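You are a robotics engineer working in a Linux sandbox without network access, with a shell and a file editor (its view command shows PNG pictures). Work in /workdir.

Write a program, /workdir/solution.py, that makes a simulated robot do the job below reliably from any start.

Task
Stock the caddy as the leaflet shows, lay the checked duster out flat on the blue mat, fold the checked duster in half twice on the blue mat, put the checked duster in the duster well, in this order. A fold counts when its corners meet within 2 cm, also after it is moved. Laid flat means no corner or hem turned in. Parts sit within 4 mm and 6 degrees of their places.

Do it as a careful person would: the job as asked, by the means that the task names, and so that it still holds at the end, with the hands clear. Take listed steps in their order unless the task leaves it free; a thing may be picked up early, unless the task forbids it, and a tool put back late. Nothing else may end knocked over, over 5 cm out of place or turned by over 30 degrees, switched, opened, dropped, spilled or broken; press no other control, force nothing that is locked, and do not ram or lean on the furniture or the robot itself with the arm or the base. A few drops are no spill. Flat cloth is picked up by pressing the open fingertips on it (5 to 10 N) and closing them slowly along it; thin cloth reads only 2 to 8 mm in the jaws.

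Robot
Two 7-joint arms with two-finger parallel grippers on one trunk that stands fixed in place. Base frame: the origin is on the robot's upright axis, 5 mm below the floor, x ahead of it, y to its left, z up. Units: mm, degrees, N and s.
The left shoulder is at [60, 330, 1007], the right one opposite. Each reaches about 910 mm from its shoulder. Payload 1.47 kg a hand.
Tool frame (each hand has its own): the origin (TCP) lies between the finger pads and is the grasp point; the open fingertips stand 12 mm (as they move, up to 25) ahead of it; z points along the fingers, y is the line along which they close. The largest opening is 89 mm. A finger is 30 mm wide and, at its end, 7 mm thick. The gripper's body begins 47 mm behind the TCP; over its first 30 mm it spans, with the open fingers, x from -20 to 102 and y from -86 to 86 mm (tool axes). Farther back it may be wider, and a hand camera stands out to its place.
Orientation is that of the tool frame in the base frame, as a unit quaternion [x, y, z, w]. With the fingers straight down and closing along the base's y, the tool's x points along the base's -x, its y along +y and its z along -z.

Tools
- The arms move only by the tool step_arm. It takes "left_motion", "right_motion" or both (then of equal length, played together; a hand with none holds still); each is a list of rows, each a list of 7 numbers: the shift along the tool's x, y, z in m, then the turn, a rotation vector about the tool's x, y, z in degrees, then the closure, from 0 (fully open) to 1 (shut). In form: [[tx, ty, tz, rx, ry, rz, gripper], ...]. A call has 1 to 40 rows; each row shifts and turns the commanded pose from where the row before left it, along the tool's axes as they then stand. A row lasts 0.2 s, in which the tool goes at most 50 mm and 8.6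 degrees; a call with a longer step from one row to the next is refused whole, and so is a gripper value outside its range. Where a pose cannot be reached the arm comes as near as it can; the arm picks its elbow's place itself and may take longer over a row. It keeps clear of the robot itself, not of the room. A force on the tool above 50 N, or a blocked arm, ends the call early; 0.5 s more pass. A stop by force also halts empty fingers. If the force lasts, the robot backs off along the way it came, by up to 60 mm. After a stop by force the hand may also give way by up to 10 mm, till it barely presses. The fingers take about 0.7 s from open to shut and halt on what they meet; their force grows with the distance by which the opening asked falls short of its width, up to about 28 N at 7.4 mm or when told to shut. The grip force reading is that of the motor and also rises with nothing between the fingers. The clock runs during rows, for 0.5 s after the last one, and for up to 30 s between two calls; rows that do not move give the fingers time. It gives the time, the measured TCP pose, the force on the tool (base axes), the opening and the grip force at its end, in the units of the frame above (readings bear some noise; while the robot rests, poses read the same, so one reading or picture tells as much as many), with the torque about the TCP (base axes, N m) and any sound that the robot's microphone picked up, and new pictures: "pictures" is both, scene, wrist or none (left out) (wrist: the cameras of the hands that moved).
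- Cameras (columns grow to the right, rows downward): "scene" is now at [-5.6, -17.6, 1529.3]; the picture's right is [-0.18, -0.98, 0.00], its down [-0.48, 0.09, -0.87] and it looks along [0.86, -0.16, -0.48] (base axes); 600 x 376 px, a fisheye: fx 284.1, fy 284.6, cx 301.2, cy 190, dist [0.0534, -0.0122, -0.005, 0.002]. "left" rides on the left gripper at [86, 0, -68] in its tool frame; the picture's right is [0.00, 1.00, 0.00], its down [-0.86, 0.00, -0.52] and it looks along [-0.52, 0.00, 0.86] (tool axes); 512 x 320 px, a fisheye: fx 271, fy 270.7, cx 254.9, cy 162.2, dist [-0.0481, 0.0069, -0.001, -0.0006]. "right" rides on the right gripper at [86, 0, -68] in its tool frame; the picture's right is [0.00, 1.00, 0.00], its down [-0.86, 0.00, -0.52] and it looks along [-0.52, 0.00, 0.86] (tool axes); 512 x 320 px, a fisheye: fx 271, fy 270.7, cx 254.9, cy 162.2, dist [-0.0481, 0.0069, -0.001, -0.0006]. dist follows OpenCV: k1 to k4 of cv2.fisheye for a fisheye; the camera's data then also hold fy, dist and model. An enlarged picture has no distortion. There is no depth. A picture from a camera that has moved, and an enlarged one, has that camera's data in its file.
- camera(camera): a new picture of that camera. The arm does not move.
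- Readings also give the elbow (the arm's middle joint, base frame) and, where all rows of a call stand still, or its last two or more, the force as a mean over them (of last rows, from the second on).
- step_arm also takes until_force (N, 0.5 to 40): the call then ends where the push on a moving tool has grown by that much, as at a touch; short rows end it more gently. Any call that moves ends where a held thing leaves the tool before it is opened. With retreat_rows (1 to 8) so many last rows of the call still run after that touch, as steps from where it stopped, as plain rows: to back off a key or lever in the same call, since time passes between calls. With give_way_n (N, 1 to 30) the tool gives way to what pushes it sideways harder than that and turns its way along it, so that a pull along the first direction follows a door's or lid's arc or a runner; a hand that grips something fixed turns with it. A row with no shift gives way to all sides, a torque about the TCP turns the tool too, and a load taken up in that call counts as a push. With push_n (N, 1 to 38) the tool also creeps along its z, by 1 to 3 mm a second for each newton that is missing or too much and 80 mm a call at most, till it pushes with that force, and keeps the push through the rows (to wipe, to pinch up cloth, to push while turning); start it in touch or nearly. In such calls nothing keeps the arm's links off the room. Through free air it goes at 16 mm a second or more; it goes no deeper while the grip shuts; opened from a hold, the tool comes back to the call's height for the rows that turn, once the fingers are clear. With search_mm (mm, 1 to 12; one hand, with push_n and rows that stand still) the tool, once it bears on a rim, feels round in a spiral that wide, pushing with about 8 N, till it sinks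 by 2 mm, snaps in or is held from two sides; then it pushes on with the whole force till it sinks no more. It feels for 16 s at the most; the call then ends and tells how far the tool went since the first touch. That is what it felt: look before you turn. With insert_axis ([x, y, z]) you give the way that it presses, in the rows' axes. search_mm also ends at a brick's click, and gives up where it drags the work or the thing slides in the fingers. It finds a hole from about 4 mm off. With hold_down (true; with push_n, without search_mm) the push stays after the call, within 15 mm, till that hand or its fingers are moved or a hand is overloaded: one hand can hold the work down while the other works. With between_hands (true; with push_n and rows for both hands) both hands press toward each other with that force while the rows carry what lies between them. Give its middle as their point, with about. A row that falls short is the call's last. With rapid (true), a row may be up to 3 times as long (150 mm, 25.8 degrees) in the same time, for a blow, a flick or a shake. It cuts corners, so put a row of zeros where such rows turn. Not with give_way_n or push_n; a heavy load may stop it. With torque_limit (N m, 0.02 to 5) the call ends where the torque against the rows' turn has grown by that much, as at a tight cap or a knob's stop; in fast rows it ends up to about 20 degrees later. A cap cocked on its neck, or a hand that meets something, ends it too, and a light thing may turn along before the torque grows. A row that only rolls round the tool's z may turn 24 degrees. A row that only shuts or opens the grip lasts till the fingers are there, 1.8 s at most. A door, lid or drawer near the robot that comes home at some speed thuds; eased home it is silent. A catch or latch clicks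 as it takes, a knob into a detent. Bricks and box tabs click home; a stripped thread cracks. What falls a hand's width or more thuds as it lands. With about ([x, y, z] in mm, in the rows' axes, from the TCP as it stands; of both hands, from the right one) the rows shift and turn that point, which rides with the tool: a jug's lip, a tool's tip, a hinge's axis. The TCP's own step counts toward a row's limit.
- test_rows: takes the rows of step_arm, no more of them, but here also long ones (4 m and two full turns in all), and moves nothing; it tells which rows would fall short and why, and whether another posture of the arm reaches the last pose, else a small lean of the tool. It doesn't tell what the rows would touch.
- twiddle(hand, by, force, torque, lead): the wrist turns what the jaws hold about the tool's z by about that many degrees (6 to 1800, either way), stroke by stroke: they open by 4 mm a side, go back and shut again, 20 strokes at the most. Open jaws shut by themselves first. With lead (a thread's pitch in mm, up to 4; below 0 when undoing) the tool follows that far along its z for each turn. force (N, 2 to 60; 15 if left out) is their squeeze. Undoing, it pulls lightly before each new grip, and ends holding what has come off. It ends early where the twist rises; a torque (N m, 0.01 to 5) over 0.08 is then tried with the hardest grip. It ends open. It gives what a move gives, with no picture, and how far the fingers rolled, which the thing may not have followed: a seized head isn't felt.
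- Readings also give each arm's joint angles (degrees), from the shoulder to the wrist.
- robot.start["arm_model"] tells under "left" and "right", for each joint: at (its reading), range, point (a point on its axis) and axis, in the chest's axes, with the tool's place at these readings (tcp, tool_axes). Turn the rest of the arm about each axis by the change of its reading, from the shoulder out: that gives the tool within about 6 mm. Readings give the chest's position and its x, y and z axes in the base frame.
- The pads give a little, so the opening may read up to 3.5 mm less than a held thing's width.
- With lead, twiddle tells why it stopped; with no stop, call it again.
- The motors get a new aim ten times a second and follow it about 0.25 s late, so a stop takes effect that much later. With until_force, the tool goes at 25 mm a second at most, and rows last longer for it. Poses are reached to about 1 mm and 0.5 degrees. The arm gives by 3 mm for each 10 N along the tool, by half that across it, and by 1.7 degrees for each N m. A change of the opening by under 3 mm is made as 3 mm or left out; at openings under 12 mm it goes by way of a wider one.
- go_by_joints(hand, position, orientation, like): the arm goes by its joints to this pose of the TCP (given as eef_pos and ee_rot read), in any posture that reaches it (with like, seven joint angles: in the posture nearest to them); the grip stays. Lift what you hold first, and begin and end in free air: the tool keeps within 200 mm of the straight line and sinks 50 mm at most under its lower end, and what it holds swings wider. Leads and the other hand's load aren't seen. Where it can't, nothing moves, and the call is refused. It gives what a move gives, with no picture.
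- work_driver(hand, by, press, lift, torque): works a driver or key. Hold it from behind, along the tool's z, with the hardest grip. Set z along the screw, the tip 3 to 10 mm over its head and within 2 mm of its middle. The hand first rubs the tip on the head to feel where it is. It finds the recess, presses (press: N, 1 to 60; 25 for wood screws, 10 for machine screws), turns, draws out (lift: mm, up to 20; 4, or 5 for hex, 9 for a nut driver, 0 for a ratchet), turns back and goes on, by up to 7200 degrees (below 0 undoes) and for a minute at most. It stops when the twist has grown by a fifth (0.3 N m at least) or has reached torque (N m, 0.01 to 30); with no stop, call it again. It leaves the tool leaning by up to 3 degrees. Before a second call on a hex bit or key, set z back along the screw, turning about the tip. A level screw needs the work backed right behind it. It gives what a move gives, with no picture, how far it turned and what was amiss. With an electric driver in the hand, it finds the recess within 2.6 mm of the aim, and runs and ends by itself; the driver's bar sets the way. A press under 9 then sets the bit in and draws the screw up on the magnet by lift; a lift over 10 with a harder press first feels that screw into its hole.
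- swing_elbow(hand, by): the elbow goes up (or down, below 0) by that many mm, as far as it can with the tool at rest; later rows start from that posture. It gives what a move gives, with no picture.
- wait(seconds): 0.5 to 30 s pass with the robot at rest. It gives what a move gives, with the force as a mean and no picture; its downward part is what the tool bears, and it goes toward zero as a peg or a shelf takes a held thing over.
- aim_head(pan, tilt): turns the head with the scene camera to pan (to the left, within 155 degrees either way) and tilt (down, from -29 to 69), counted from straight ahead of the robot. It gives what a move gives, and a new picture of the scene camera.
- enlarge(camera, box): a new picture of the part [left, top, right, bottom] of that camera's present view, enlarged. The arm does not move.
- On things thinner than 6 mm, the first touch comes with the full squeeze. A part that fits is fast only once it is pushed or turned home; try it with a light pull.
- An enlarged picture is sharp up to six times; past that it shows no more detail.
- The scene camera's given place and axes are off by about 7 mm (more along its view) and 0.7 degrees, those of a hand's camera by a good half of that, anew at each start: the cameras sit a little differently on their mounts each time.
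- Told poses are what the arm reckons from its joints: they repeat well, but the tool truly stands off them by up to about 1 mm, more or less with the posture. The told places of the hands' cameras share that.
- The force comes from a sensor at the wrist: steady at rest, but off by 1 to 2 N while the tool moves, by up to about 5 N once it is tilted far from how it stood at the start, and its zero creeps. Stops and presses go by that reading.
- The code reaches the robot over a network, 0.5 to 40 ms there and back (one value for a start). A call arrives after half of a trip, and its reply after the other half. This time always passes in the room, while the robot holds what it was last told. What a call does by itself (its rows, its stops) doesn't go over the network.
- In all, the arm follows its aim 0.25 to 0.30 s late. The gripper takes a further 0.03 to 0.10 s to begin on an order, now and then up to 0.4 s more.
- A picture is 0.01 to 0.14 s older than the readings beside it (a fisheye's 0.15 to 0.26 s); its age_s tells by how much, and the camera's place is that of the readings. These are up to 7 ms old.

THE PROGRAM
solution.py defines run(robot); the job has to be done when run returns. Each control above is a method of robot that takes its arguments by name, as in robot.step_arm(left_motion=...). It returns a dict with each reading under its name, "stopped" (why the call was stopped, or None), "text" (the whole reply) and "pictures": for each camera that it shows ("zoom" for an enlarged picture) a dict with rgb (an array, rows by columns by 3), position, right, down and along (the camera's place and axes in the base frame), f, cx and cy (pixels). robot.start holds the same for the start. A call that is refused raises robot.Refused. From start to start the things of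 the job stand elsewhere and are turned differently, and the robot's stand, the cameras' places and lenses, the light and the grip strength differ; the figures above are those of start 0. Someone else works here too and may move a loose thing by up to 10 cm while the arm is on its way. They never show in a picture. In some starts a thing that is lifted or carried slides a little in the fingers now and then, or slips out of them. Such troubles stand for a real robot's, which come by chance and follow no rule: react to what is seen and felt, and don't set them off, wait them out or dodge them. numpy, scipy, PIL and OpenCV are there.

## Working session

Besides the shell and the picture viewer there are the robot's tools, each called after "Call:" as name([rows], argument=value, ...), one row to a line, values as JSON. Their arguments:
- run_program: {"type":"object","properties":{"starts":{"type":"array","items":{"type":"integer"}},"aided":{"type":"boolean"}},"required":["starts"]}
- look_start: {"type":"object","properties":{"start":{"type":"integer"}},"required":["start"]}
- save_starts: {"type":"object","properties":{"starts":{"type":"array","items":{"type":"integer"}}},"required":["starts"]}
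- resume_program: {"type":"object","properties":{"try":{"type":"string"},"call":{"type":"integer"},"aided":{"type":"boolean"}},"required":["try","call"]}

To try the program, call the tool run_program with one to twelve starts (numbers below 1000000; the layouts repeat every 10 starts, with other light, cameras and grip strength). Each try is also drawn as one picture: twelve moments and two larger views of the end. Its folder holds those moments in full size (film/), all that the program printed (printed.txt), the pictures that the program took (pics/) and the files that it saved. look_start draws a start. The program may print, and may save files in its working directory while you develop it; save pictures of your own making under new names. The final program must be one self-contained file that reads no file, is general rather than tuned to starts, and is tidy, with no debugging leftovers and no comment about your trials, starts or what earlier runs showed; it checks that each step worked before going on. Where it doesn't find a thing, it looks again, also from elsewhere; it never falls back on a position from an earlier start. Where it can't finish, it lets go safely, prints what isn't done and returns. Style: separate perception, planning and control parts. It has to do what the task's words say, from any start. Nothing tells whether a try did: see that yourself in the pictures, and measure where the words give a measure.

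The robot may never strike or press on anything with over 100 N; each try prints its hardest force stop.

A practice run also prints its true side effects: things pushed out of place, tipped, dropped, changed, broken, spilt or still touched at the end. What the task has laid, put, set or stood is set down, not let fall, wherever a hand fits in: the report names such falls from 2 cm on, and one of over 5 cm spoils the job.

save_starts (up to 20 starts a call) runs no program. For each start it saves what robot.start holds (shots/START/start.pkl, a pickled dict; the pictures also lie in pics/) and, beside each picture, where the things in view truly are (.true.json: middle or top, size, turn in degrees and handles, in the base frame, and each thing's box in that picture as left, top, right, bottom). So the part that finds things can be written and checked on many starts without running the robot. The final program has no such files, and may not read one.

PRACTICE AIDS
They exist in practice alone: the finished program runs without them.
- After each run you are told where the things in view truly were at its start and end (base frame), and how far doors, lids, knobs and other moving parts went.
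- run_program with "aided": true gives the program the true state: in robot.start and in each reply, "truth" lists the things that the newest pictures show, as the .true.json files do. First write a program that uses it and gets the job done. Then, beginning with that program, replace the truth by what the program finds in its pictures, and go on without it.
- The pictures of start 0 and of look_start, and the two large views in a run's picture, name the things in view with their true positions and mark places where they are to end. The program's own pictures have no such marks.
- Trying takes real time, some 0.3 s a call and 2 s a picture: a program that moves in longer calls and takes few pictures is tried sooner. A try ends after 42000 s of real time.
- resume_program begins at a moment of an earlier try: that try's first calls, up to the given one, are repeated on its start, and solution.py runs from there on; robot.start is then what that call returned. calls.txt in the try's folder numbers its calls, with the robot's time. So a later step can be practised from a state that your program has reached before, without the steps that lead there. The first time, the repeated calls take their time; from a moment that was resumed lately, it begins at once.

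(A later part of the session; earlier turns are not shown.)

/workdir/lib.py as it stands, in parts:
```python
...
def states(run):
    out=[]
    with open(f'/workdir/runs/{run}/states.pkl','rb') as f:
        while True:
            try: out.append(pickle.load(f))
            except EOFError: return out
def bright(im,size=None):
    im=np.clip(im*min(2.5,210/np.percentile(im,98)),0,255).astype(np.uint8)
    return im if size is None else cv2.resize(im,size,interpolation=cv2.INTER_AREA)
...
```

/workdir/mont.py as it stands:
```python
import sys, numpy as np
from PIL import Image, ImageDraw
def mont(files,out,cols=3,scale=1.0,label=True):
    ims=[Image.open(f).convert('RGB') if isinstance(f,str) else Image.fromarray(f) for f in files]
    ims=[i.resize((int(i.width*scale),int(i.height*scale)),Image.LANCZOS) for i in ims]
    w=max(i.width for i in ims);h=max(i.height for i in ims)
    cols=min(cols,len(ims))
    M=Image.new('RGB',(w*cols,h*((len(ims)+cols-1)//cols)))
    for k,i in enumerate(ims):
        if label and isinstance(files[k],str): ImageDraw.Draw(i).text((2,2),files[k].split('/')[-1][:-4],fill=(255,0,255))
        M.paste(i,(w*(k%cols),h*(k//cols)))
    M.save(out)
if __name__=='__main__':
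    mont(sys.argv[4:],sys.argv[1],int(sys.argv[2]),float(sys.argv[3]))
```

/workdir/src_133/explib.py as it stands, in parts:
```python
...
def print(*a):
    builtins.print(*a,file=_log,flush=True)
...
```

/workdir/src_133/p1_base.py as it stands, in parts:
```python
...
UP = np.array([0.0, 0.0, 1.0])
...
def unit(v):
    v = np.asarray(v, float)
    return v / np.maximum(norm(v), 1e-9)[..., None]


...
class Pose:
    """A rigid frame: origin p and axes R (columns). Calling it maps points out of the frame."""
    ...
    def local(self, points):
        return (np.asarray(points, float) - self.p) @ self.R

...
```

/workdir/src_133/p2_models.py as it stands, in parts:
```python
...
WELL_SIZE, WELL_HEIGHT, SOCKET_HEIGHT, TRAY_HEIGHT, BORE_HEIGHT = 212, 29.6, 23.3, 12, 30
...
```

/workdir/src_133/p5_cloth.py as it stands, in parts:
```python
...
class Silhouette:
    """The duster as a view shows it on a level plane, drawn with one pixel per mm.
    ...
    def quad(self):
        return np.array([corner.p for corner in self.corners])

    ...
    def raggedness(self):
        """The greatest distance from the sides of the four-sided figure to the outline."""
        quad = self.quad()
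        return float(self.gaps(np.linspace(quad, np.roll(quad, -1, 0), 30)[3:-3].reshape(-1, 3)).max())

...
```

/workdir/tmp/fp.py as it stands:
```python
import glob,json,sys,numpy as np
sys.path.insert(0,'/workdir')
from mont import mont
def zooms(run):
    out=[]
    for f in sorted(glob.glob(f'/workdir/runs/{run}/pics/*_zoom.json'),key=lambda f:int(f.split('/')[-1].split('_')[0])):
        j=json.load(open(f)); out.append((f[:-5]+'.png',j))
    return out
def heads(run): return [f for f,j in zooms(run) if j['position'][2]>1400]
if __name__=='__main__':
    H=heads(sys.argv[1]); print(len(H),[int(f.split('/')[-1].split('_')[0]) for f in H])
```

```bash
cd /workdir && d=runs/138_start259/pics; python3 mont.py tmp/a.png 5 0.62 $d/094_zoom.png $d/096_zoom.png $d/098_zoom.png $d/110_zoom.png $d/111_zoom.png; cat src/p8_control.py | sed -n 1,150p; awk '$2>50 && $2<90' runs/138_start259/calls.txt | tr '\n' ';'
```

```text
# ======================================================================================
# Control: arms and cameras
# ======================================================================================

ROW_TIME, ROWS_PER_CALL, ROW_TURN = 0.2, 40, 8.0


def closure_for(opening):
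    return float(np.clip(1 - opening / MAX_OPENING, 0, 1))


def as_path(poses):
    return poses if isinstance(poses, list) else [poses]


class Arms:
    """Moves the hands through tool poses given in the base frame."""

    def __init__(self, robot):
        self.robot, self.state = robot, dict(robot.start)
        self.closure = {hand: 1.0 if self.state[f"{hand}_grip_force"] > 5 else closure_for(self.opening(hand))
                        for hand in HANDS}
        self.aims = {}

    def pose(self, hand):
        return Pose(self.state[f"{hand}_eef_pos"], Rotation.from_quat(self.state[f"{hand}_ee_rot"]).as_matrix())

    def opening(self, hand):
        return float(self.state[f"{hand}_opening"])

    def force(self, hand):
        return vec(*self.state[f"{hand}_ft_force"])

    def holds(self, hand):
        return self.closure[hand] == 1 and self.opening(hand) > 0.6

    def shape(self, hand):
        return [box.placed(self.pose(hand)) for box in hand_boxes(self.opening(hand))]

    def coordinates(self, hand):
        """Where the next rows begin: under a load that bends the arm, this is its last aim and not its reading."""
        roll = self.state[f"{hand}_joint angles"][6] * (1 if hand == "left" else -1)
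        return tool_coordinates(hand, self.aims.pop(hand, self.pose(hand)), roll)

    def play(self, rows, **options):
        """Runs rows for one hand or both; gives the reason if they were stopped."""
        for first in range(0, max(map(len, rows.values())), ROWS_PER_CALL):
            motions = {f"{hand}_motion": np.array(r[first:first + ROWS_PER_CALL], float).tolist()
                       for hand, r in rows.items()}
            self.state.update(self.robot.step_arm(**motions, **options))
            if self.state["stopped"]:
                if "as much as was asked" not in self.state["stopped"]: log("   STOPPED:", self.state["stopped"][:150], [self.force(h) for h in rows])  # DEV
                return self.state["stopped"]
        return None

    def rows_along(self, paths, speed):
        """Rows that lead the hands through their waypoints in step with each other."""
        knots = {hand: np.array([self.coordinates(hand), *(tool_coordinates(hand, pose) for pose in path)])
                 for hand, path in paths.items()}
        for knot in knots.values():
            for last, this in zip(knot, knot[1:]):
                this[3] -= 360 * np.trunc((this[3] - last[3]) / 305)
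        legs = np.array([np.diff(k, axis=0) for k in knots.values()])
        lengths = np.maximum(norm(legs[..., :3]) / (speed * ROW_TIME),
                             (np.abs(legs[..., 3]) + norm(legs[..., 4:])) / ROW_TURN).max(0)
        times = np.r_[0, np.cumsum(lengths + 1e-6)]
        ticks = np.linspace(0, times[-1], int(np.ceil(times[-1])) + 1)
        rows = {}
        for hand, knot in knots.items():
            poses = [tool_pose(c[:3], c[3], c[4:]) for c in np.array([np.interp(ticks, times, k) for k in knot.T]).T]
            steps = [a.inverse() * b for a, b in zip(poses, poses[1:])]
            rows[hand] = [[*s.p / 1000, *Rotation.from_matrix(s.R).as_rotvec(degrees=True), self.closure[hand]]
                          for s in steps]
        return rows

    def still(self, hand, count):
        return [[0] * 6 + [self.closure[hand]]] * count

    def move(self, paths, speed=230, settle=2, loaded=False):
        """Moves through free air; each hand is given a pose or a list of them, and leans where it must."""
        paths = {hand: [within_reach(hand, pose) for pose in as_path(path)] for hand, path in paths.items()}
        rows = self.rows_along(paths, speed)
        stopped = self.play({hand: r + self.still(hand, settle) for hand, r in rows.items()})
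        if stopped:
            raise Trouble(f"a move was {stopped}")
        for hand, path in paths.items():
            miss, twist = norm(self.pose(hand).p - path[-1].p), angle_between(self.pose(hand).R, path[-1].R)
            if miss > 3 + 9 * loaded or twist > 1.5 + loaded: log("   off", hand, tool_coordinates(hand, path[-1]), miss, twist, spare_reach(hand, path[-1]), self.state[f"{hand}_joint angles"], [l for l in self.state["text"].split("\n") if not l.startswith(("left_", "right_", "time", "chest", "head")) and "allow a turn" not in l][:2])  # DEV
            if miss > 25 or twist > 8:
                raise Trouble(f"the {hand} hand fell short of its aim")
            if loaded:
                self.aims[hand] = path[-1]

    def travel(self, paths, settle=2):
        """Moves hands that are not tied to each other, in an order that keeps the arms apart."""
        paths = {hand: as_path(path) for hand, path in paths.items()}
        for group in moving_order({hand: self.pose(hand) for hand in HANDS}, paths):
            self.move({hand: paths[hand] for hand in group}, settle=settle)

    def park(self, poses):
        """Moves to these poses, high over the table, and there restores a posture that has drifted."""
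        for attempt in range(2):
            try:
                self.travel(poses)
            except Trouble:
                if attempt:
                    raise
            for hand, pose in poses.items():
                joints = self.state[f"{hand}_joint angles"]
                if joints[1] < 0 or abs(joints[2]) > 30 or joints[5] < 0:
                    self.swing(hand, pose, PARKED_JOINTS)
            if all(norm(self.pose(hand).p - pose.p) < 25 for hand, pose in poses.items()):
                return

    def swing(self, hand, pose, like):
        """Goes to a pose by way of the joints, into the posture that is nearest to like; tells whether it got there."""
        before = self.state[f"{hand}_joint angles"]  # DEV
        self.aims.pop(hand, None)
        with contextlib.suppress(self.robot.Refused):
            self.state.update(self.robot.go_by_joints(hand=hand, position=pose.p.tolist(), like=like,
                                                      orientation=Rotation.from_matrix(pose.R).as_quat().tolist()))
        log("   restore", hand, np.round(before), np.round(self.state[f"{hand}_joint angles"]), self.state["stopped"])  # DEV
        return norm(self.pose(hand).p - pose.p) < 25

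    def touch(self, hand, path, force, speed=25):
        """Moves slowly to a pose, or through a list of them, until the hand meets this force; tells whether it did."""
        return bool(self.play(self.rows_along({hand: as_path(path)}, speed), until_force=force))

    def grip(self, openings, rows=1):
        """Sets the openings of the hands, spread over so many rows."""
        ramps = {hand: np.linspace(self.closure[hand], closure_for(width), rows + 1)[1:]
                 for hand, width in openings.items()}
        self.closure.update({hand: ramp[-1] for hand, ramp in ramps.items()})
        return self.play({hand: [[0] * 6 + [c] for c in ramp] for hand, ramp in ramps.items()})

    def firm_up(self, hands, least_force):
        """Shuts the fingers anew where they have halted on something that has since given way."""
        for _ in range(3):
            slack = [hand for hand in hands if self.holds(hand) and self.state[f"{hand}_grip_force"] < least_force]
            if slack:
                self.play({hand: [[0] * 6 + [closure_for(self.opening(hand) + 3.5)], *self.still(hand, 2)]
                           for hand in slack})
                log("firmed", [(self.opening(h), self.state[f"{h}_grip_force"]) for h in slack])  # DEV

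    def move_and_grip(self, paths, opening, speed):
        """Follows short paths while the fingers go evenly to this opening."""
        rows = {hand: np.array(r) for hand, r in self.rows_along(paths, speed).items()}
        for hand, r in rows.items():
25 56.6 s enlarge;26 59.0 s step_arm;27 59.0 s enlarge;28 62.0 s step_arm;29 66.8 s step_arm;30 69.5 s step_arm;31 71.0 s step_arm;32 75.2 s step_arm;33 75.2 s enlarge;34 76.9 s step_arm;35 80.4 s step_arm;36 82.0 s step_arm;37 83.6 s step_arm;38 84.9 s step_arm;39 87.3 s step_arm;40 87.3 s enlarge;41 88.4 s enlarge;42 89.2 s enlarge;
```

View /workdir/tmp/a.png

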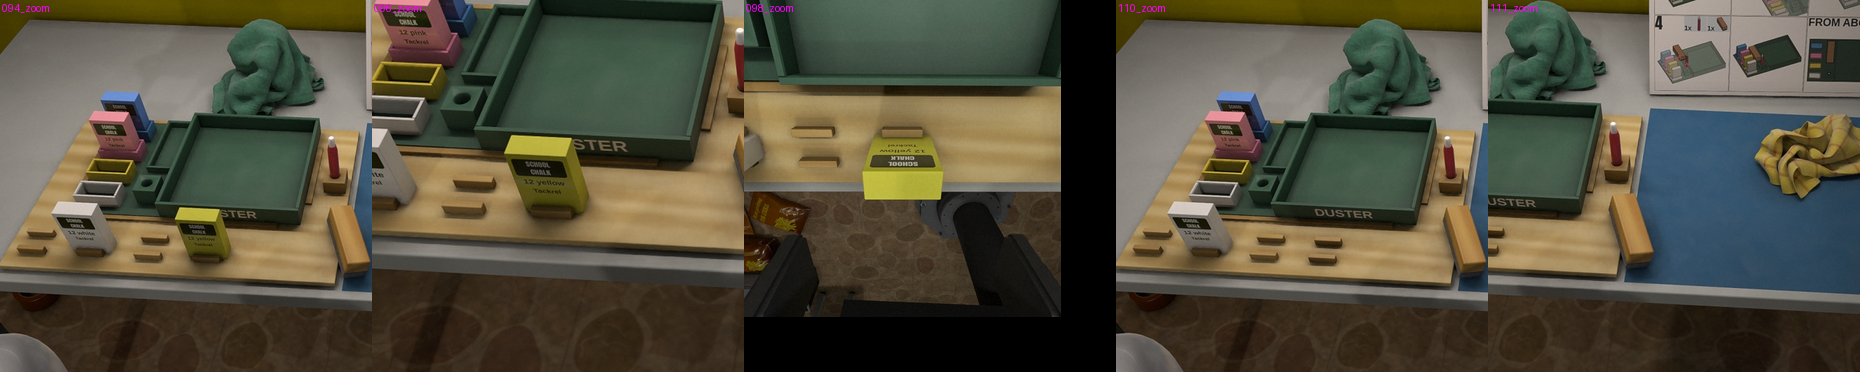

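```bash
cd /workdir && grep -h "STOPPED" runs/{090,094,097,104,109,110,120,122,134}_*/log.txt | sed 's/^c[0-9]* t[0-9]* *//' | cut -c1-70 | sort | uniq -c | sort -rn | head -8; cat > tmp/l7.py <<'E'
import sys; sys.path.insert(0,'/workdir'); sys.path.insert(0,'/workdir/tmp')
from fp import *
from lib import *
ims=[]
Z=zooms(sys.argv[1])
for k in eval(sys.argv[2]):
    f,j=Z[k]; im=cv2.imread(f)[...,::-1]; s=int(sys.argv[3])
    im=cv2.resize(bright(im),(s,s),interpolation=cv2.INTER_AREA).copy(); cv2.putText(im,f.split('/')[-1][:4],(2,12),0,.42,(255,0,255),1); ims.append(im)
mont(ims,'/workdir/tmp/a.png',int(sys.argv[4]))
E
python3 tmp/l7.py 138_start254 "(-14,-13,-12,-7,-6,-3,-2,-1)" 360 4; tail -32 runs/138_start254/calls.txt | tr '\n' ';'
```

```text
     15 STOPPED: stopped in row 8 (left hand): it sank and bears again, or is 
      7 STOPPED: stopped in row 5 (left hand): the held thing left the tool; t
      7 STOPPED: stopped in row 2 (left hand): the held thing left the tool; t
      3 STOPPED: stopped in row 7 (left hand): the held thing left the tool; t
      3 STOPPED: stopped in row 18 (left hand): the arm was blocked; the comma
      3 STOPPED: stopped in row 15 (right hand): the held thing left the tool;
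      3 STOPPED: stopped in row 15 (left hand): the held thing left the tool; 
      3 STOPPED: stopped in row 13 (left hand): the arm was blocked (arm near 
533 1102.6 s step_arm;534 1105.3 s step_arm;535 1106.5 s step_arm;536 1108.2 s step_arm;537 1111.5 s step_arm;538 1111.6 s enlarge;539 1115.4 s step_arm;540 1115.4 s enlarge;541 1119.2 s step_arm;542 1119.2 s enlarge;543 1121.0 s step_arm;544 1121.1 s enlarge;545 1125.8 s step_arm;546 1125.9 s enlarge;547 1130.0 s step_arm;548 1134.2 s step_arm;549 1136.5 s step_arm;550 1138.7 s step_arm;551 1141.2 s step_arm;552 1142.7 s step_arm;553 1144.0 s step_arm;554 1151.4 s step_arm;555 1153.3 s step_arm;556 1154.1 s step_arm;557 1155.6 s step_arm;558 1156.7 s step_arm;559 1158.2 s step_arm;560 1161.8 s step_arm;561 1161.8 s enlarge;562 1164.8 s step_arm;563 1164.8 s enlarge;564 1166.8 s step_arm;
```

View /workdir/tmp/a.png

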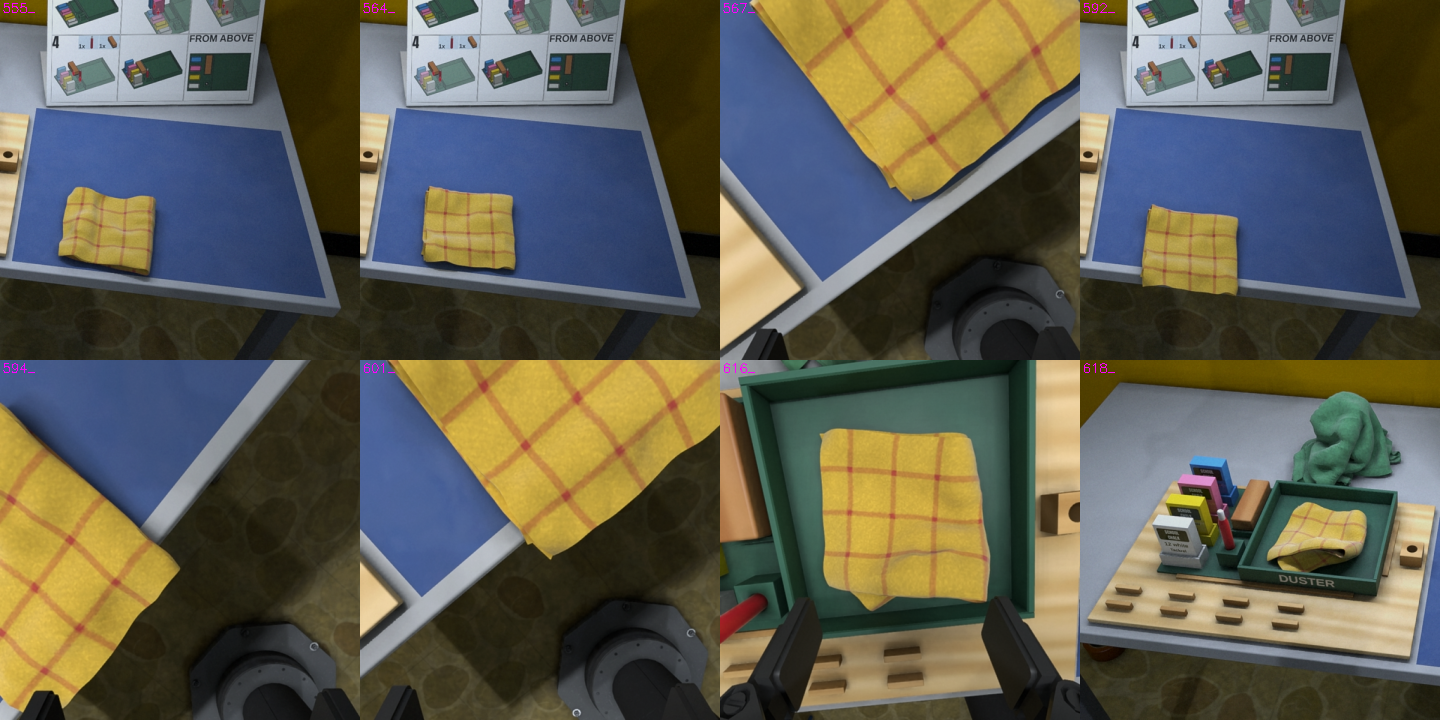

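```bash
cd /workdir && cat > tmp/h5.py <<'E'
import sys; sys.path.insert(0,'/workdir/tmp')
from b6 import *
def jut(S):
    q=S.quad(); n=unit(np.cross(np.roll(q,-1,0)-q,UP)); return float((((S.outline[:,None]-q)*n).sum(-1)).max())
if __name__=='__main__':
  out=[]
  for r in rows:
    if 'WELL' not in r: continue
    run=r['d'].split('/')[-1]; v=lv(run,r['WELL']['n']); S=Silhouette(v,v.caddy,(WELL_SIZE/2,)*2)
    st=[s for s in states(run) if r['WELL']['call']-13<=s['call']<=r['WELL']['call']]
    op=[round(s['left_opening'],1) for s in st if s['left_opening']<12]
    out.append(f"{r['run']} rag{S.raggedness():.0f} jut{jut(S):.0f} top{r['WELL']['top']:.0f} op{op[0]}>{op[-1]}")
  for i in range(0,len(out),3): print(' | '.join(out[i:i+3]))
E
python3 tmp/h5.py; sed -n '/^class View/,/def plan/p' src/p3_see.py | head -50; grep -n "WELL_SIZE\|TABLE_EDGE =" src/p1_base.py src/p2_models.py | head
```

```text
104_110 rag6 jut8 top42 op6.4>5.2 | 104_111 rag18 jut6 top40 op5.6>4.0 | 104_112 rag10 jut4 top39 op5.9>4.3
104_113 rag3 jut4 top39 op4.3>3.9 | 104_114 rag6 jut10 top43 op6.8>4.4 | 104_115 rag2 jut2 top41 op4.9>4.3
104_116 rag4 jut3 top41 op6.4>5.2 | 104_117 rag10 jut4 top39 op4.8>4.4 | 104_118 rag4 jut4 top34 op4.4>4.4
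104_119 rag12 jut5 top36 op4.4>4.0 | 104_122 rag4 jut4 top41 op4.5>4.5 | 104_124 rag4 jut5 top39 op6.1>4.0
109_130 rag9 jut9 top40 op4.3>4.3 | 109_132 rag7 jut8 top41 op4.3>4.3 | 109_133 rag9 jut10 top47 op4.8>4.3
109_134 rag4 jut4 top41 op6.5>4.3 | 109_135 rag5 jut7 top43 op4.3>4.3 | 109_136 rag5 jut5 top40 op5.1>4.8
109_137 rag4 jut5 top38 op4.8>4.5 | 109_138 rag4 jut5 top34 op4.3>3.9 | 109_139 rag7 jut13 top41 op4.4>4.4
109_141 rag6 jut6 top41 op5.0>4.3 | 109_143 rag2 jut2 top34 op6.5>4.3 | 120_184 rag6 jut7 top42 op4.8>4.8
120_186 rag3 jut4 top34 op4.8>3.9 | 120_190 rag3 jut3 top36 op4.3>4.0 | 120_191 rag6 jut7 top42 op4.8>4.5
120_192 rag5 jut3 top44 op6.1>4.3 | 120_193 rag4 jut5 top38 op4.4>4.4 | 120_194 rag8 jut8 top39 op4.4>4.4
120_195 rag2 jut3 top33 op4.3>4.3 | 120_196 rag3 jut4 top37 op4.3>4.0 | 120_197 rag4 jut4 top38 op4.4>4.4
120_198 rag4 jut5 top38 op4.7>3.9 | 122_201 rag5 jut5 top39 op4.8>4.1 | 122_202 rag4 jut4 top41 op6.0>4.4
122_203 rag6 jut6 top39 op4.8>4.8 | 122_205 rag4 jut3 top37 op4.8>4.8 | 122_206 rag6 jut6 top37 op4.3>4.3
122_207 rag6 jut6 top42 op4.5>4.5 | 122_208 rag5 jut6 top35 op5.6>4.0 | 122_209 rag3 jut3 top39 op3.9>3.9
122_211 rag5 jut7 top32 op6.0>4.0 | 122_214 rag6 jut6 top39 op4.8>4.8 | 134_230 rag5 jut5 top42 op3.9>3.9
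134_231 rag5 jut5 top32 op4.5>3.9 | 134_232 rag7 jut11 top44 op4.5>4.5 | 134_233 rag11 jut3 top42 op5.6>3.9
134_234 rag3 jut4 top38 op4.5>3.8 | 134_235 rag4 jut5 top39 op4.9>4.3 | 134_236 rag5 jut6 top45 op4.5>3.9
134_237 rag4 jut5 top40 op4.5>3.8 | 134_238 rag7 jut7 top45 op4.3>4.3 | 134_239 rag6 jut4 top32 op5.3>3.9
class View:
    """An enlarged (pinhole) picture with its camera's pose, corrected for the mounting error."""

    def __init__(self, picture, mount=np.zeros(6), white=np.ones(3), screens=()):
        self.raw = picture["rgb"].astype(np.float32)
        self.told = told_pose(picture)
        self.f, self.centre = picture["f"], vec(picture["cx"], picture["cy"])
        self.screens = list(screens)
        self.correct(mount)
        self.balance(white)

    def correct(self, mount):
        self.pose = self.told.nudged(mount)

    def balance(self, white):
        self.rgb = self.raw / np.asarray(white, np.float32)
        hsv = cv2.cvtColor(cv2.GaussianBlur(self.rgb, (0, 0), 0.8), cv2.COLOR_RGB2HSV)
        self.hue, self.saturation, self.value = cv2.split(hsv)
        self.likenesses = {}

    def project(self, points):
        local = self.pose.local(points)
        return self.centre + self.f * local[..., :2] / np.maximum(local[..., 2:], 1.0)

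    def rays(self, pixels):
        flat = (np.asarray(pixels, float) - self.centre) / self.f
        return unit(np.concatenate([flat, np.ones_like(flat[..., :1])], -1) @ self.pose.R.T)

    def on_level(self, pixels, z):
        """Where the rays through these pixels meet the level z."""
        rays = self.rays(pixels)
        return self.pose.p + rays * ((z - self.pose.p[2]) / np.minimum(rays[..., 2:], -1e-3))

    def within(self, pixels, margin=3):
        limit = vec(*self.raw.shape[1::-1]) - 1 - margin
        return np.all((pixels > margin) & (pixels < limit), -1)

    def scale_at(self, points):
        """Pixels per mm."""
        return self.f / np.maximum(self.pose.local(points)[..., 2], 1.0)

    def sees(self, points, boxes=()):
        """Which points lie in the picture, hidden neither by the boxes nor by the hands."""
        offset = points - self.pose.p
        rays, reach = unit(offset), norm(offset)
        seen = self.within(self.project(points))
        for box in [*boxes, *self.screens]:
            seen &= box.hit(self.pose.p, rays) > reach - 0.5
        return seen

src/p2_models.py:19:WELL_SIZE, WELL_HEIGHT, SOCKET_HEIGHT, TRAY_HEIGHT, BORE_HEIGHT = 212, 29.6, 23.3, 12, 30
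src/p2_models.py:23:         *walls((0, 0), (WELL_SIZE, WELL_SIZE), 5, WELL_HEIGHT, "green"),
src/p2_models.py:30:MAT_SIZE, TABLE_EDGE = vec(380, 480), -205
```

```bash
cd /workdir && cat > tmp/h6.py <<'E'
import sys; sys.path.insert(0,'/workdir/tmp')
from b6 import *
out=[]
for r in rows:
    if 'WELL' not in r: continue
    run=r['d'].split('/')[-1]
    st=[s for s in states(run) if r['WELL']['call']-15<=s['call']<=r['WELL']['call'] and s['left_opening']<12]
    seq=[]
    for s in st:
        x=f"{s['left_opening']:.1f}/{s['left_grip_force']:.0f}@{s['left_eef_pos'][2]-st[0]['left_eef_pos'][2]:.0f}"
        if not seq or x[:3]+x[-3:]!=seq[-1][:3]+seq[-1][-3:]: seq.append(x)
    F=r['WELL']['F']; K=F['K0'][r['L']]; s=st[0]; tip=lv(run,r['WELL']['n']).mat.local(Pose(s['left_eef_pos'],Rotation.from_quat(s['left_ee_rot']).as_matrix())([0,0,25]))
    out.append((K[0,2],f"{r['run'][4:]} {' '.join(seq)} b {f(K[0]-tip*[1,1,0])}"))
out=[o for _,o in sorted(out)]
for i in range(0,len(out),3): print(' | '.join(out[i:i+3]))
E
python3 tmp/h6.py; for d in runs/{090,094,097,104,109,110,120,122,134}_*; do sed '/STOCKED/q' $d/log.txt | grep -o "stopped in row [0-9]* ([a-z]* hand): the held" | awk '{printf "%s ",$4}'; done; echo; cat runs/{090,094,097,104,109,110,120,122,134}_*/log.txt | grep -c " pick "
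```

```text
139 4.4/27@0 4.4/27@26 4.4/27@31 b 2,28,-17 | 238 4.3/28@0 4.3/27@27 4.3/28@30 b 5,30,-14 | 111 5.6/4@0 4.5/28@1 4.0/28@30 4.0/28@32 b 0,27,-14
110 6.4/8@0 5.2/28@0 5.2/28@30 5.2/28@37 b 3,35,-14 | 202 6.0/5@0 4.4/28@2 4.4/28@29 4.4/28@32 b 8,29,-14 | 235 6.1/5@0 4.9/17@1 6.4/4@-1 4.3/17@0 4.3/18@30 4.3/17@33 b -1,34,-13
233 5.6/5@0 4.5/27@1 3.9/27@30 3.9/27@34 b 4,27,-12 | 118 4.4/28@0 4.0/28@26 4.4/27@28 b 0,26,-11 | 214 4.8/28@0 4.4/28@27 4.8/28@32 b 15,21,-10
206 4.3/28@0 4.3/28@27 4.3/28@30 b 11,35,-10 | 113 4.3/28@0 3.9/28@26 3.9/28@29 b 4,43,-10 | 201 4.8/28@0 4.4/28@27 4.1/28@33 b 6,27,-10
134 6.5/5@0 4.3/28@2 4.3/28@29 4.3/28@37 b -2,29,-10 | 117 4.8/23@0 4.4/22@26 4.4/23@30 b 3,31,-9 | 115 4.9/28@0 4.3/28@28 4.3/28@30 b -4,28,-8
195 4.3/24@0 4.0/23@28 4.3/24@31 b 4,35,-8 | 143 6.5/6@0 4.3/27@3 4.1/28@28 4.3/27@33 b -2,34,-8 | 207 4.5/28@0 4.5/28@27 4.5/28@33 b -3,37,-8
138 4.3/29@0 3.9/28@26 3.9/28@33 b 6,31,-8 | 186 4.8/8@0 4.5/22@-0 3.9/23@28 3.9/22@30 b 7,36,-8 | 203 4.8/28@0 4.5/28@28 4.8/28@34 b 0,20,-7
119 4.4/28@0 4.0/28@26 4.0/28@30 b -1,33,-6 | 122 4.5/21@0 4.5/21@27 4.5/21@30 b 3,40,-6 | 236 4.5/28@0 3.9/28@25 3.9/27@29 b -4,30,-6
196 4.3/25@0 4.3/25@28 4.0/25@31 b 6,35,-6 | 237 4.5/28@0 3.8/28@26 3.8/27@31 b 1,29,-6 | 232 4.5/28@0 4.5/28@26 4.5/28@32 b 0,28,-6
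112 5.9/6@0 4.7/25@2 4.3/25@28 4.3/25@34 b -5,33,-5 | 192 6.1/6@0 4.9/27@1 4.3/28@29 4.3/29@35 b -3,39,-5 | 239 5.3/3@0 3.9/28@0 3.9/28@32 3.9/28@30 b 6,40,-5
209 3.9/28@0 3.9/27@27 3.9/28@30 b 4,36,-5 | 130 4.3/23@0 4.3/22@26 4.3/22@32 b -1,39,-5 | 194 4.4/28@0 4.4/28@27 4.4/28@33 b -10,39,-5
114 6.8/6@0 4.4/22@3 4.4/23@28 4.4/22@33 b -1,28,-5 | 208 5.6/5@0 5.0/16@0 4.3/27@0 4.0/28@31 b 4,38,-5 | 234 4.5/28@0 3.8/28@28 3.8/28@30 b 1,39,-4
132 4.3/28@0 4.3/27@28 4.3/28@32 b -1,37,-4 | 191 4.8/24@0 4.5/23@28 4.5/24@33 b 1,26,-4 | 190 4.3/28@0 4.0/28@26 4.0/28@29 b 2,30,-4
198 4.7/28@0 3.9/28@28 3.9/28@31 b 2,23,-4 | 193 4.4/29@0 4.4/28@29 4.4/27@32 b 0,40,-3 | 231 4.5/28@0 3.9/28@29 3.9/28@28 b 9,43,-2
124 6.1/5@0 4.4/28@2 4.0/28@29 4.0/28@38 b 1,29,-2 | 184 4.8/26@0 4.4/27@28 4.8/27@34 b -3,38,-2 | 197 4.4/28@0 4.4/28@26 4.4/28@30 b 4,35,-1
211 6.0/5@0 4.4/28@2 4.0/28@29 4.0/28@30 b 9,42,-1 | 136 5.1/8@0 4.5/22@-0 3.9/21@30 4.8/22@33 b 3,37,0 | 135 4.3/28@0 4.1/28@26 4.3/28@32 b -6,37,0
137 4.8/21@0 4.5/21@27 4.5/21@30 b 4,35,1 | 230 3.9/28@0 3.9/28@26 3.9/28@30 b -6,31,1 | 116 6.4/5@0 4.8/18@1 4.8/18@30 5.2/19@34 b -5,36,1
205 4.8/28@0 4.4/28@26 4.8/28@33 b 4,41,3 | 133 4.8/6@0 4.1/27@0 4.1/28@31 4.3/28@36 b 9,45,4 | 141 5.0/21@0 4.3/21@26 4.3/21@31 b 0,38,5
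4 4 5 5 10 10 7 7 11 11 5 5 5 5 9 9 5 5 6 6 7 7 4 4 5 5 7 7 8 8 5 5 5 5 
682
```

```bash
cd /workdir && cat mksite.py; cut -c1-220 tmp/site.py; cat src/p90_site.py; sed -n '/^class Cameras/,$p' src/p8_control.py
```

```text
import sys,glob,pickle,numpy as np
S={}
for run in [r for a in sys.argv[1:] for r in sorted(glob.glob('/workdir/runs/'+a))]:
    m={};w={}
    for f in sorted(glob.glob(f'{run}/v*.pkl')):
        d=pickle.load(open(f,'rb')); w[d['name']]=np.array(d['white']).tolist(); m={k:np.array(v).tolist() for k,v in d['mounts'].items()}
        key=tuple(d['mat'][0].tolist()) if 'mat' in d else None
    S[key]=([a.tolist() for a in d['caddy']],[a.tolist() for a in d['mat']],m,w,run[-11:])
open('/workdir/tmp/site.py','w').write(f'''def resume_site(robot):
    site = DEV["site"] = Site(robot); site.cameras.aim_head(8, 48); S = {S}
    c, m, mo, w, name = S[min(S, key=lambda k: norm(true_frame("blue mat").p + [0, 0, 2] - k))]; log("site", name)
    site.caddy, site.mat = Pose(*c), Pose(*m)
    site.cameras.mounts = {{k: np.array(v) for k, v in mo.items()}}; site.cameras.whites = {{k: np.array(v) for k, v in w.items()}}
    return site
''')

def resume_site(robot):
    site = DEV["site"] = Site(robot); site.cameras.aim_head(8, 48); S = {(717.3508412402801, -101.58466793573841, 731.3792267256082): ([[718.3551098649888, 328.0882206041418, 747.3802812728403], [[0.9973176073197507, -0.
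    c, m, mo, w, name = S[min(S, key=lambda k: norm(true_frame("blue mat").p + [0, 0, 2] - k))]; log("site", name)
    site.caddy, site.mat = Pose(*c), Pose(*m)
    site.cameras.mounts = {k: np.array(v) for k, v in mo.items()}; site.cameras.whites = {k: np.array(v) for k, v in w.items()}
    return site


# ======================================================================================
# The job: finding the workplace
# ======================================================================================

WORK_AHEAD = vec(700, 150, 755)


class Site:
    """The robot with its workplace: where the caddy and the mat are, and how the cameras sit."""

    def __init__(self, robot):
        self.arms = Arms(robot)
        self.cameras = Cameras(robot, self.arms)
        self.caddy = self.mat = None
        self.parts = {}

    def obstacles(self, without=None):
        """The boxes of the caddy, its board and the parts as last seen."""
        return ([box.placed(self.caddy) for box in CADDY + BOARD]
                + [part.box(pose) for part, pose in self.parts.items() if part is not without])

    def relief(self, more=(), without=None, margin=4):
        return Relief(self.mat, [*self.obstacles(without), *more], margin)

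    def follow_caddy(self, view):
        """Takes note if the caddy has been shifted."""
        hidden_by = [part.box(pose) for part, pose in self.parts.items()]
        frame, support = fit_model(view, self.caddy, CADDY_RIMS, (5, 3, 2), (10, 10, 0.01, 2), hidden_by)
        log("caddy", frame.p - self.caddy.p, frame.yaw - self.caddy.yaw, support)  # DEV
        if support < 0.5:
            guess = match_model(view, CADDY_MODEL, self.caddy, (290, 400), (0,), range(-30, 31, 2))
            frame, support = fit_model(view, guess, CADDY_RIMS, (8, 5, 3, 2), (30, 30, 0.01, 5), hidden_by)
        if support > 0.5 and norm(frame(CADDY[0].corners()) - self.caddy(CADDY[0].corners())).max() > 1.5:
            self.caddy = frame

    def survey(self):
        self.arms.park(PARKED)
        for pan, tilt in ((8, 48), (25, 44), (-12, 44)):
            self.cameras.aim_head(pan, tilt)
            view = self.cameras.look("scene", turn_z(pan - 8) @ WORK_AHEAD, 650)
            around, yaws = Pose(WORK_AHEAD), range(-20, 21, 2)
            self.caddy = match_model(view, CADDY_MODEL, around, (400, 800), (0,), yaws)
            self.mat = match_model(view, MAT_MODEL, around.shifted(TABLE_LEVEL * UP), (400, 900), (0,), yaws)
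            if self.calibrate_hands() and self.calibrate_head():
                return
        raise Trouble("the caddy and the mat were not found")

    def calibrate_hands(self):
        """The left camera looks at the caddy and the right one at the mat, each from four sides."""
        frames = {"left": self.caddy * Pose([0, 130, 0]), "right": self.mat * Pose([0, 0, 65])}
        views = {hand: [] for hand in HANDS}
        for at, yaw, lean in (((-70, -30, 200), -80, (10, -12)), ((-180, 0, 210), 0, (58, 0)),
                              ((-70, 30, 200), 80, (10, 12)), ((-60, 0, 200), 0, (25, 0))):
            self.arms.move({hand: within_reach(hand, frames[hand] * tool_pose(at, yaw, lean)) for hand in HANDS},
                           settle=3)
            for hand in HANDS:
                views[hand].append(self.cameras.look(hand, frames[hand].p, 300))
        supports = self.fit_hands(views)
        log("hands", supports, self.cameras.mounts, off_truth(self.caddy, "duster well"), off_truth(self.mat, "blue mat"))  # DEV
        self.arms.park(PARKED)
        return min(supports) > 0.55

    def fit_hands(self, views):
        mounts = self.cameras.mounts
        mounts["left"], self.caddy, first = calibrate(views["left"], CADDY_MODEL, self.caddy, 24)
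        level = Pose([*self.mat.p[:2], self.caddy.p[2] + TABLE_LEVEL], self.mat.R)
        mounts["right"], self.mat, second = calibrate(views["right"], MAT_MODEL, level, 0)
        return first, second

    def calibrate_head(self):
        """Finds the head camera's mounting error from the caddy and the mat, whose places are known by now."""
        views = [self.cameras.look("scene", self.caddy([0, 70, 0]), 270), self.cameras.look("scene", self.mat.p, 320)]
        self.cameras.mounts["scene"], support = fit_mount(views, (CADDY_MODEL, MAT_MODEL), (self.caddy, self.mat))
        log("head", support, self.cameras.mounts["scene"])  # DEV
        return support > 0.55
class Cameras:
    """Takes enlarged pictures and keeps what is known of each camera's mounting error and colour cast."""

    def __init__(self, robot, arms):
        self.robot, self.arms = robot, arms
        self.mounts = {name: np.zeros(6) for name in ("scene", *HANDS)}
        self.whites, self.lenses, self.places = {}, {}, {}
        for hand in HANDS:
            picture = robot.start["pictures"].get(hand) or robot.camera(camera=hand)["pictures"][hand]
            self.lenses[hand], self.places[hand] = picture, arms.pose(hand).inverse() * told_pose(picture)

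    def aim_head(self, pan, tilt):
        self.lenses["scene"] = self.robot.aim_head(pan=pan, tilt=tilt)["pictures"]["scene"]
        self.places["scene"] = told_pose(self.lenses["scene"])

    def look(self, name, target, radius):
        """An enlarged view of what lies within radius of target."""
        lens = self.lenses[name]
        local = (self.arms.pose(name) * self.places[name] if name in HANDS else self.places[name]).local(target)
        size = vec(*lens["rgb"].shape[1::-1])
        half = np.clip(lens["f"] * np.arctan2(radius, norm(local)), size[0] / 12, size[1] / 2)
        middle = np.clip(fisheye_pixel(lens, local), half, size - half)
        box = [int(round(v)) for v in (*(middle - half), *(middle + half))]
        picture = self.robot.enlarge(camera=name, box=box)["pictures"]["zoom"]
        view = View(picture, self.mounts[name], screens=[box for hand in HANDS for box in self.arms.shape(hand)])
        view.balance(self.whites.setdefault(name, white_point(view)))
        keep_view(name, picture, view, self)  # DEV
        return view
```

```bash
cd /workdir && cmp solution.py old/final_135.py && wc -l solution.py && grep -n "class Stower" -A 260 src/p94_duster.py
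```

```text
2756 solution.py
494:class Stower(Folder):
495-    """Stows the folded duster."""
496-
497-    def find_caddy(self):
498-        """Looks where the caddy stands by now."""
499-        self.arms.park(PARKED)
500-        self.site.follow_caddy(self.site.cameras.look("scene", self.site.caddy([-60, TILE_PLACES[0], 20]), 280))
501-        self.relief = self.site.relief(self.leaflet)
502-
503-    def stow(self, square):
504-        """Takes the four corners together over the table's edge, and trails the cloth behind them into the well."""
505-        record(self, "PROBED", square)  # DEV
506-        self.find_caddy()
507-        arms, caddy = self.arms, self.site.caddy
508-        grips = self.take_corners(square, 4, ["left"])[2]
509-        arms.move(side_paths(self.relief, grips, [(5, 0, 35, 0)]), speed=70, settle=0)
510-        path = plan_stowing(arms.pose("left"), caddy, self.relief)["left"]
511-        arms.move({"left": path}, speed=80, loaded=True)
512-        log_truth(self, "down")  # DEV
513-        # The finger that stands on the top layer keeps its place while the jaws open.
514-        arms.move_and_grip({"left": [path[-1].shifted(RELEASE_OPENING / 2 * caddy.R[:, 0])]}, RELEASE_OPENING, 12)
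515-        self.release(["left"])
516-        square = Silhouette(self.view_from_above("left", caddy.p, 150), caddy, (WELL_SIZE / 2,) * 2)
517-        record(self, "WELL", square); log("CHECK well", square.setback(square.corners[2]))  # DEV
518-        if not square.has_layers(4) or square.setback(square.corners[2]) > MOST_JUTTING:
519-            raise Trouble("the duster does not lie folded in the well")
```

```bash
cd /workdir && cat src/p96_run.py && cat build.sh
```

```text
# ======================================================================================
# The job: all of it
# ======================================================================================

STEPS = ("stocking the caddy", "laying the duster out flat", "folding it twice", "putting it in the well")
DUSTER_TRIES = 6


class Job:
    """Takes the steps in their order, and keeps the list of those that are not done."""

    def __init__(self, robot):
        self.site, self.to_do, self.handler = Site(robot), STEPS, None
        DEV["site"] = self.site  # DEV

    def work(self):
        self.site.survey()
        self.stock_caddy()
        log("STOCKED")  # DEV
        self.tidy_duster()
        # The parts are looked over once more, as the duster has passed close by them.
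        self.to_do = STEPS[:1]
        self.stock_caddy()

    def stock_caddy(self):
        stocker = self.handler = Stocker(self.site)
        stocker.stock()
        if stocker.missing():
            raise Trouble("not in place: " + ", ".join(part.name for part in stocker.missing()))

    def tidy_duster(self):
        """Whatever goes wrong with the duster, it is laid out anew."""
        duster = self.handler = Stower(self.site)
        for attempt in range(DUSTER_TRIES):
            try:
                self.to_do = STEPS[1:]
                sheet, corners = duster.spread(-45 if attempt else 180)
                self.to_do = STEPS[2:]
                square = duster.fold_twice(sheet, corners)
                self.to_do = STEPS[3:]
                return duster.stow(square)
            except Trouble:
                log("TROUBLE!", traceback.format_exc().splitlines()[-1])  # DEV
                if attempt == DUSTER_TRIES - 1:
                    raise
                duster.let_go()

    def clear_hands(self, after_mishap):
        if after_mishap and self.handler:
            self.handler.let_go()
        self.site.arms.closure.update(dict.fromkeys(HANDS, 0.0))
        self.site.arms.park(PARKED)


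def run(robot):
    job, mishap = Job(robot), False
    try:
        job.work()
    except Exception as trouble:
        log(traceback.format_exc())  # DEV
        mishap = True
        print(f"Not done: {', '.join(job.to_do)} ({trouble}).")
    with contextlib.suppress(Trouble, robot.Refused):
        job.clear_hands(mishap)
#!/bin/bash
# build.sh exp/NAME.py -> dev build with that run(); build.sh final -> stripped build
cd /workdir
if [ "$1" = final ]; then cat src/p[0-9]*.py | grep -v '# DEV' > solution.py
else cat src/p[0-9]*.py src/dev.py "$@" > solution.py; fi
python3 -m py_compile solution.py && wc -l solution.py
```

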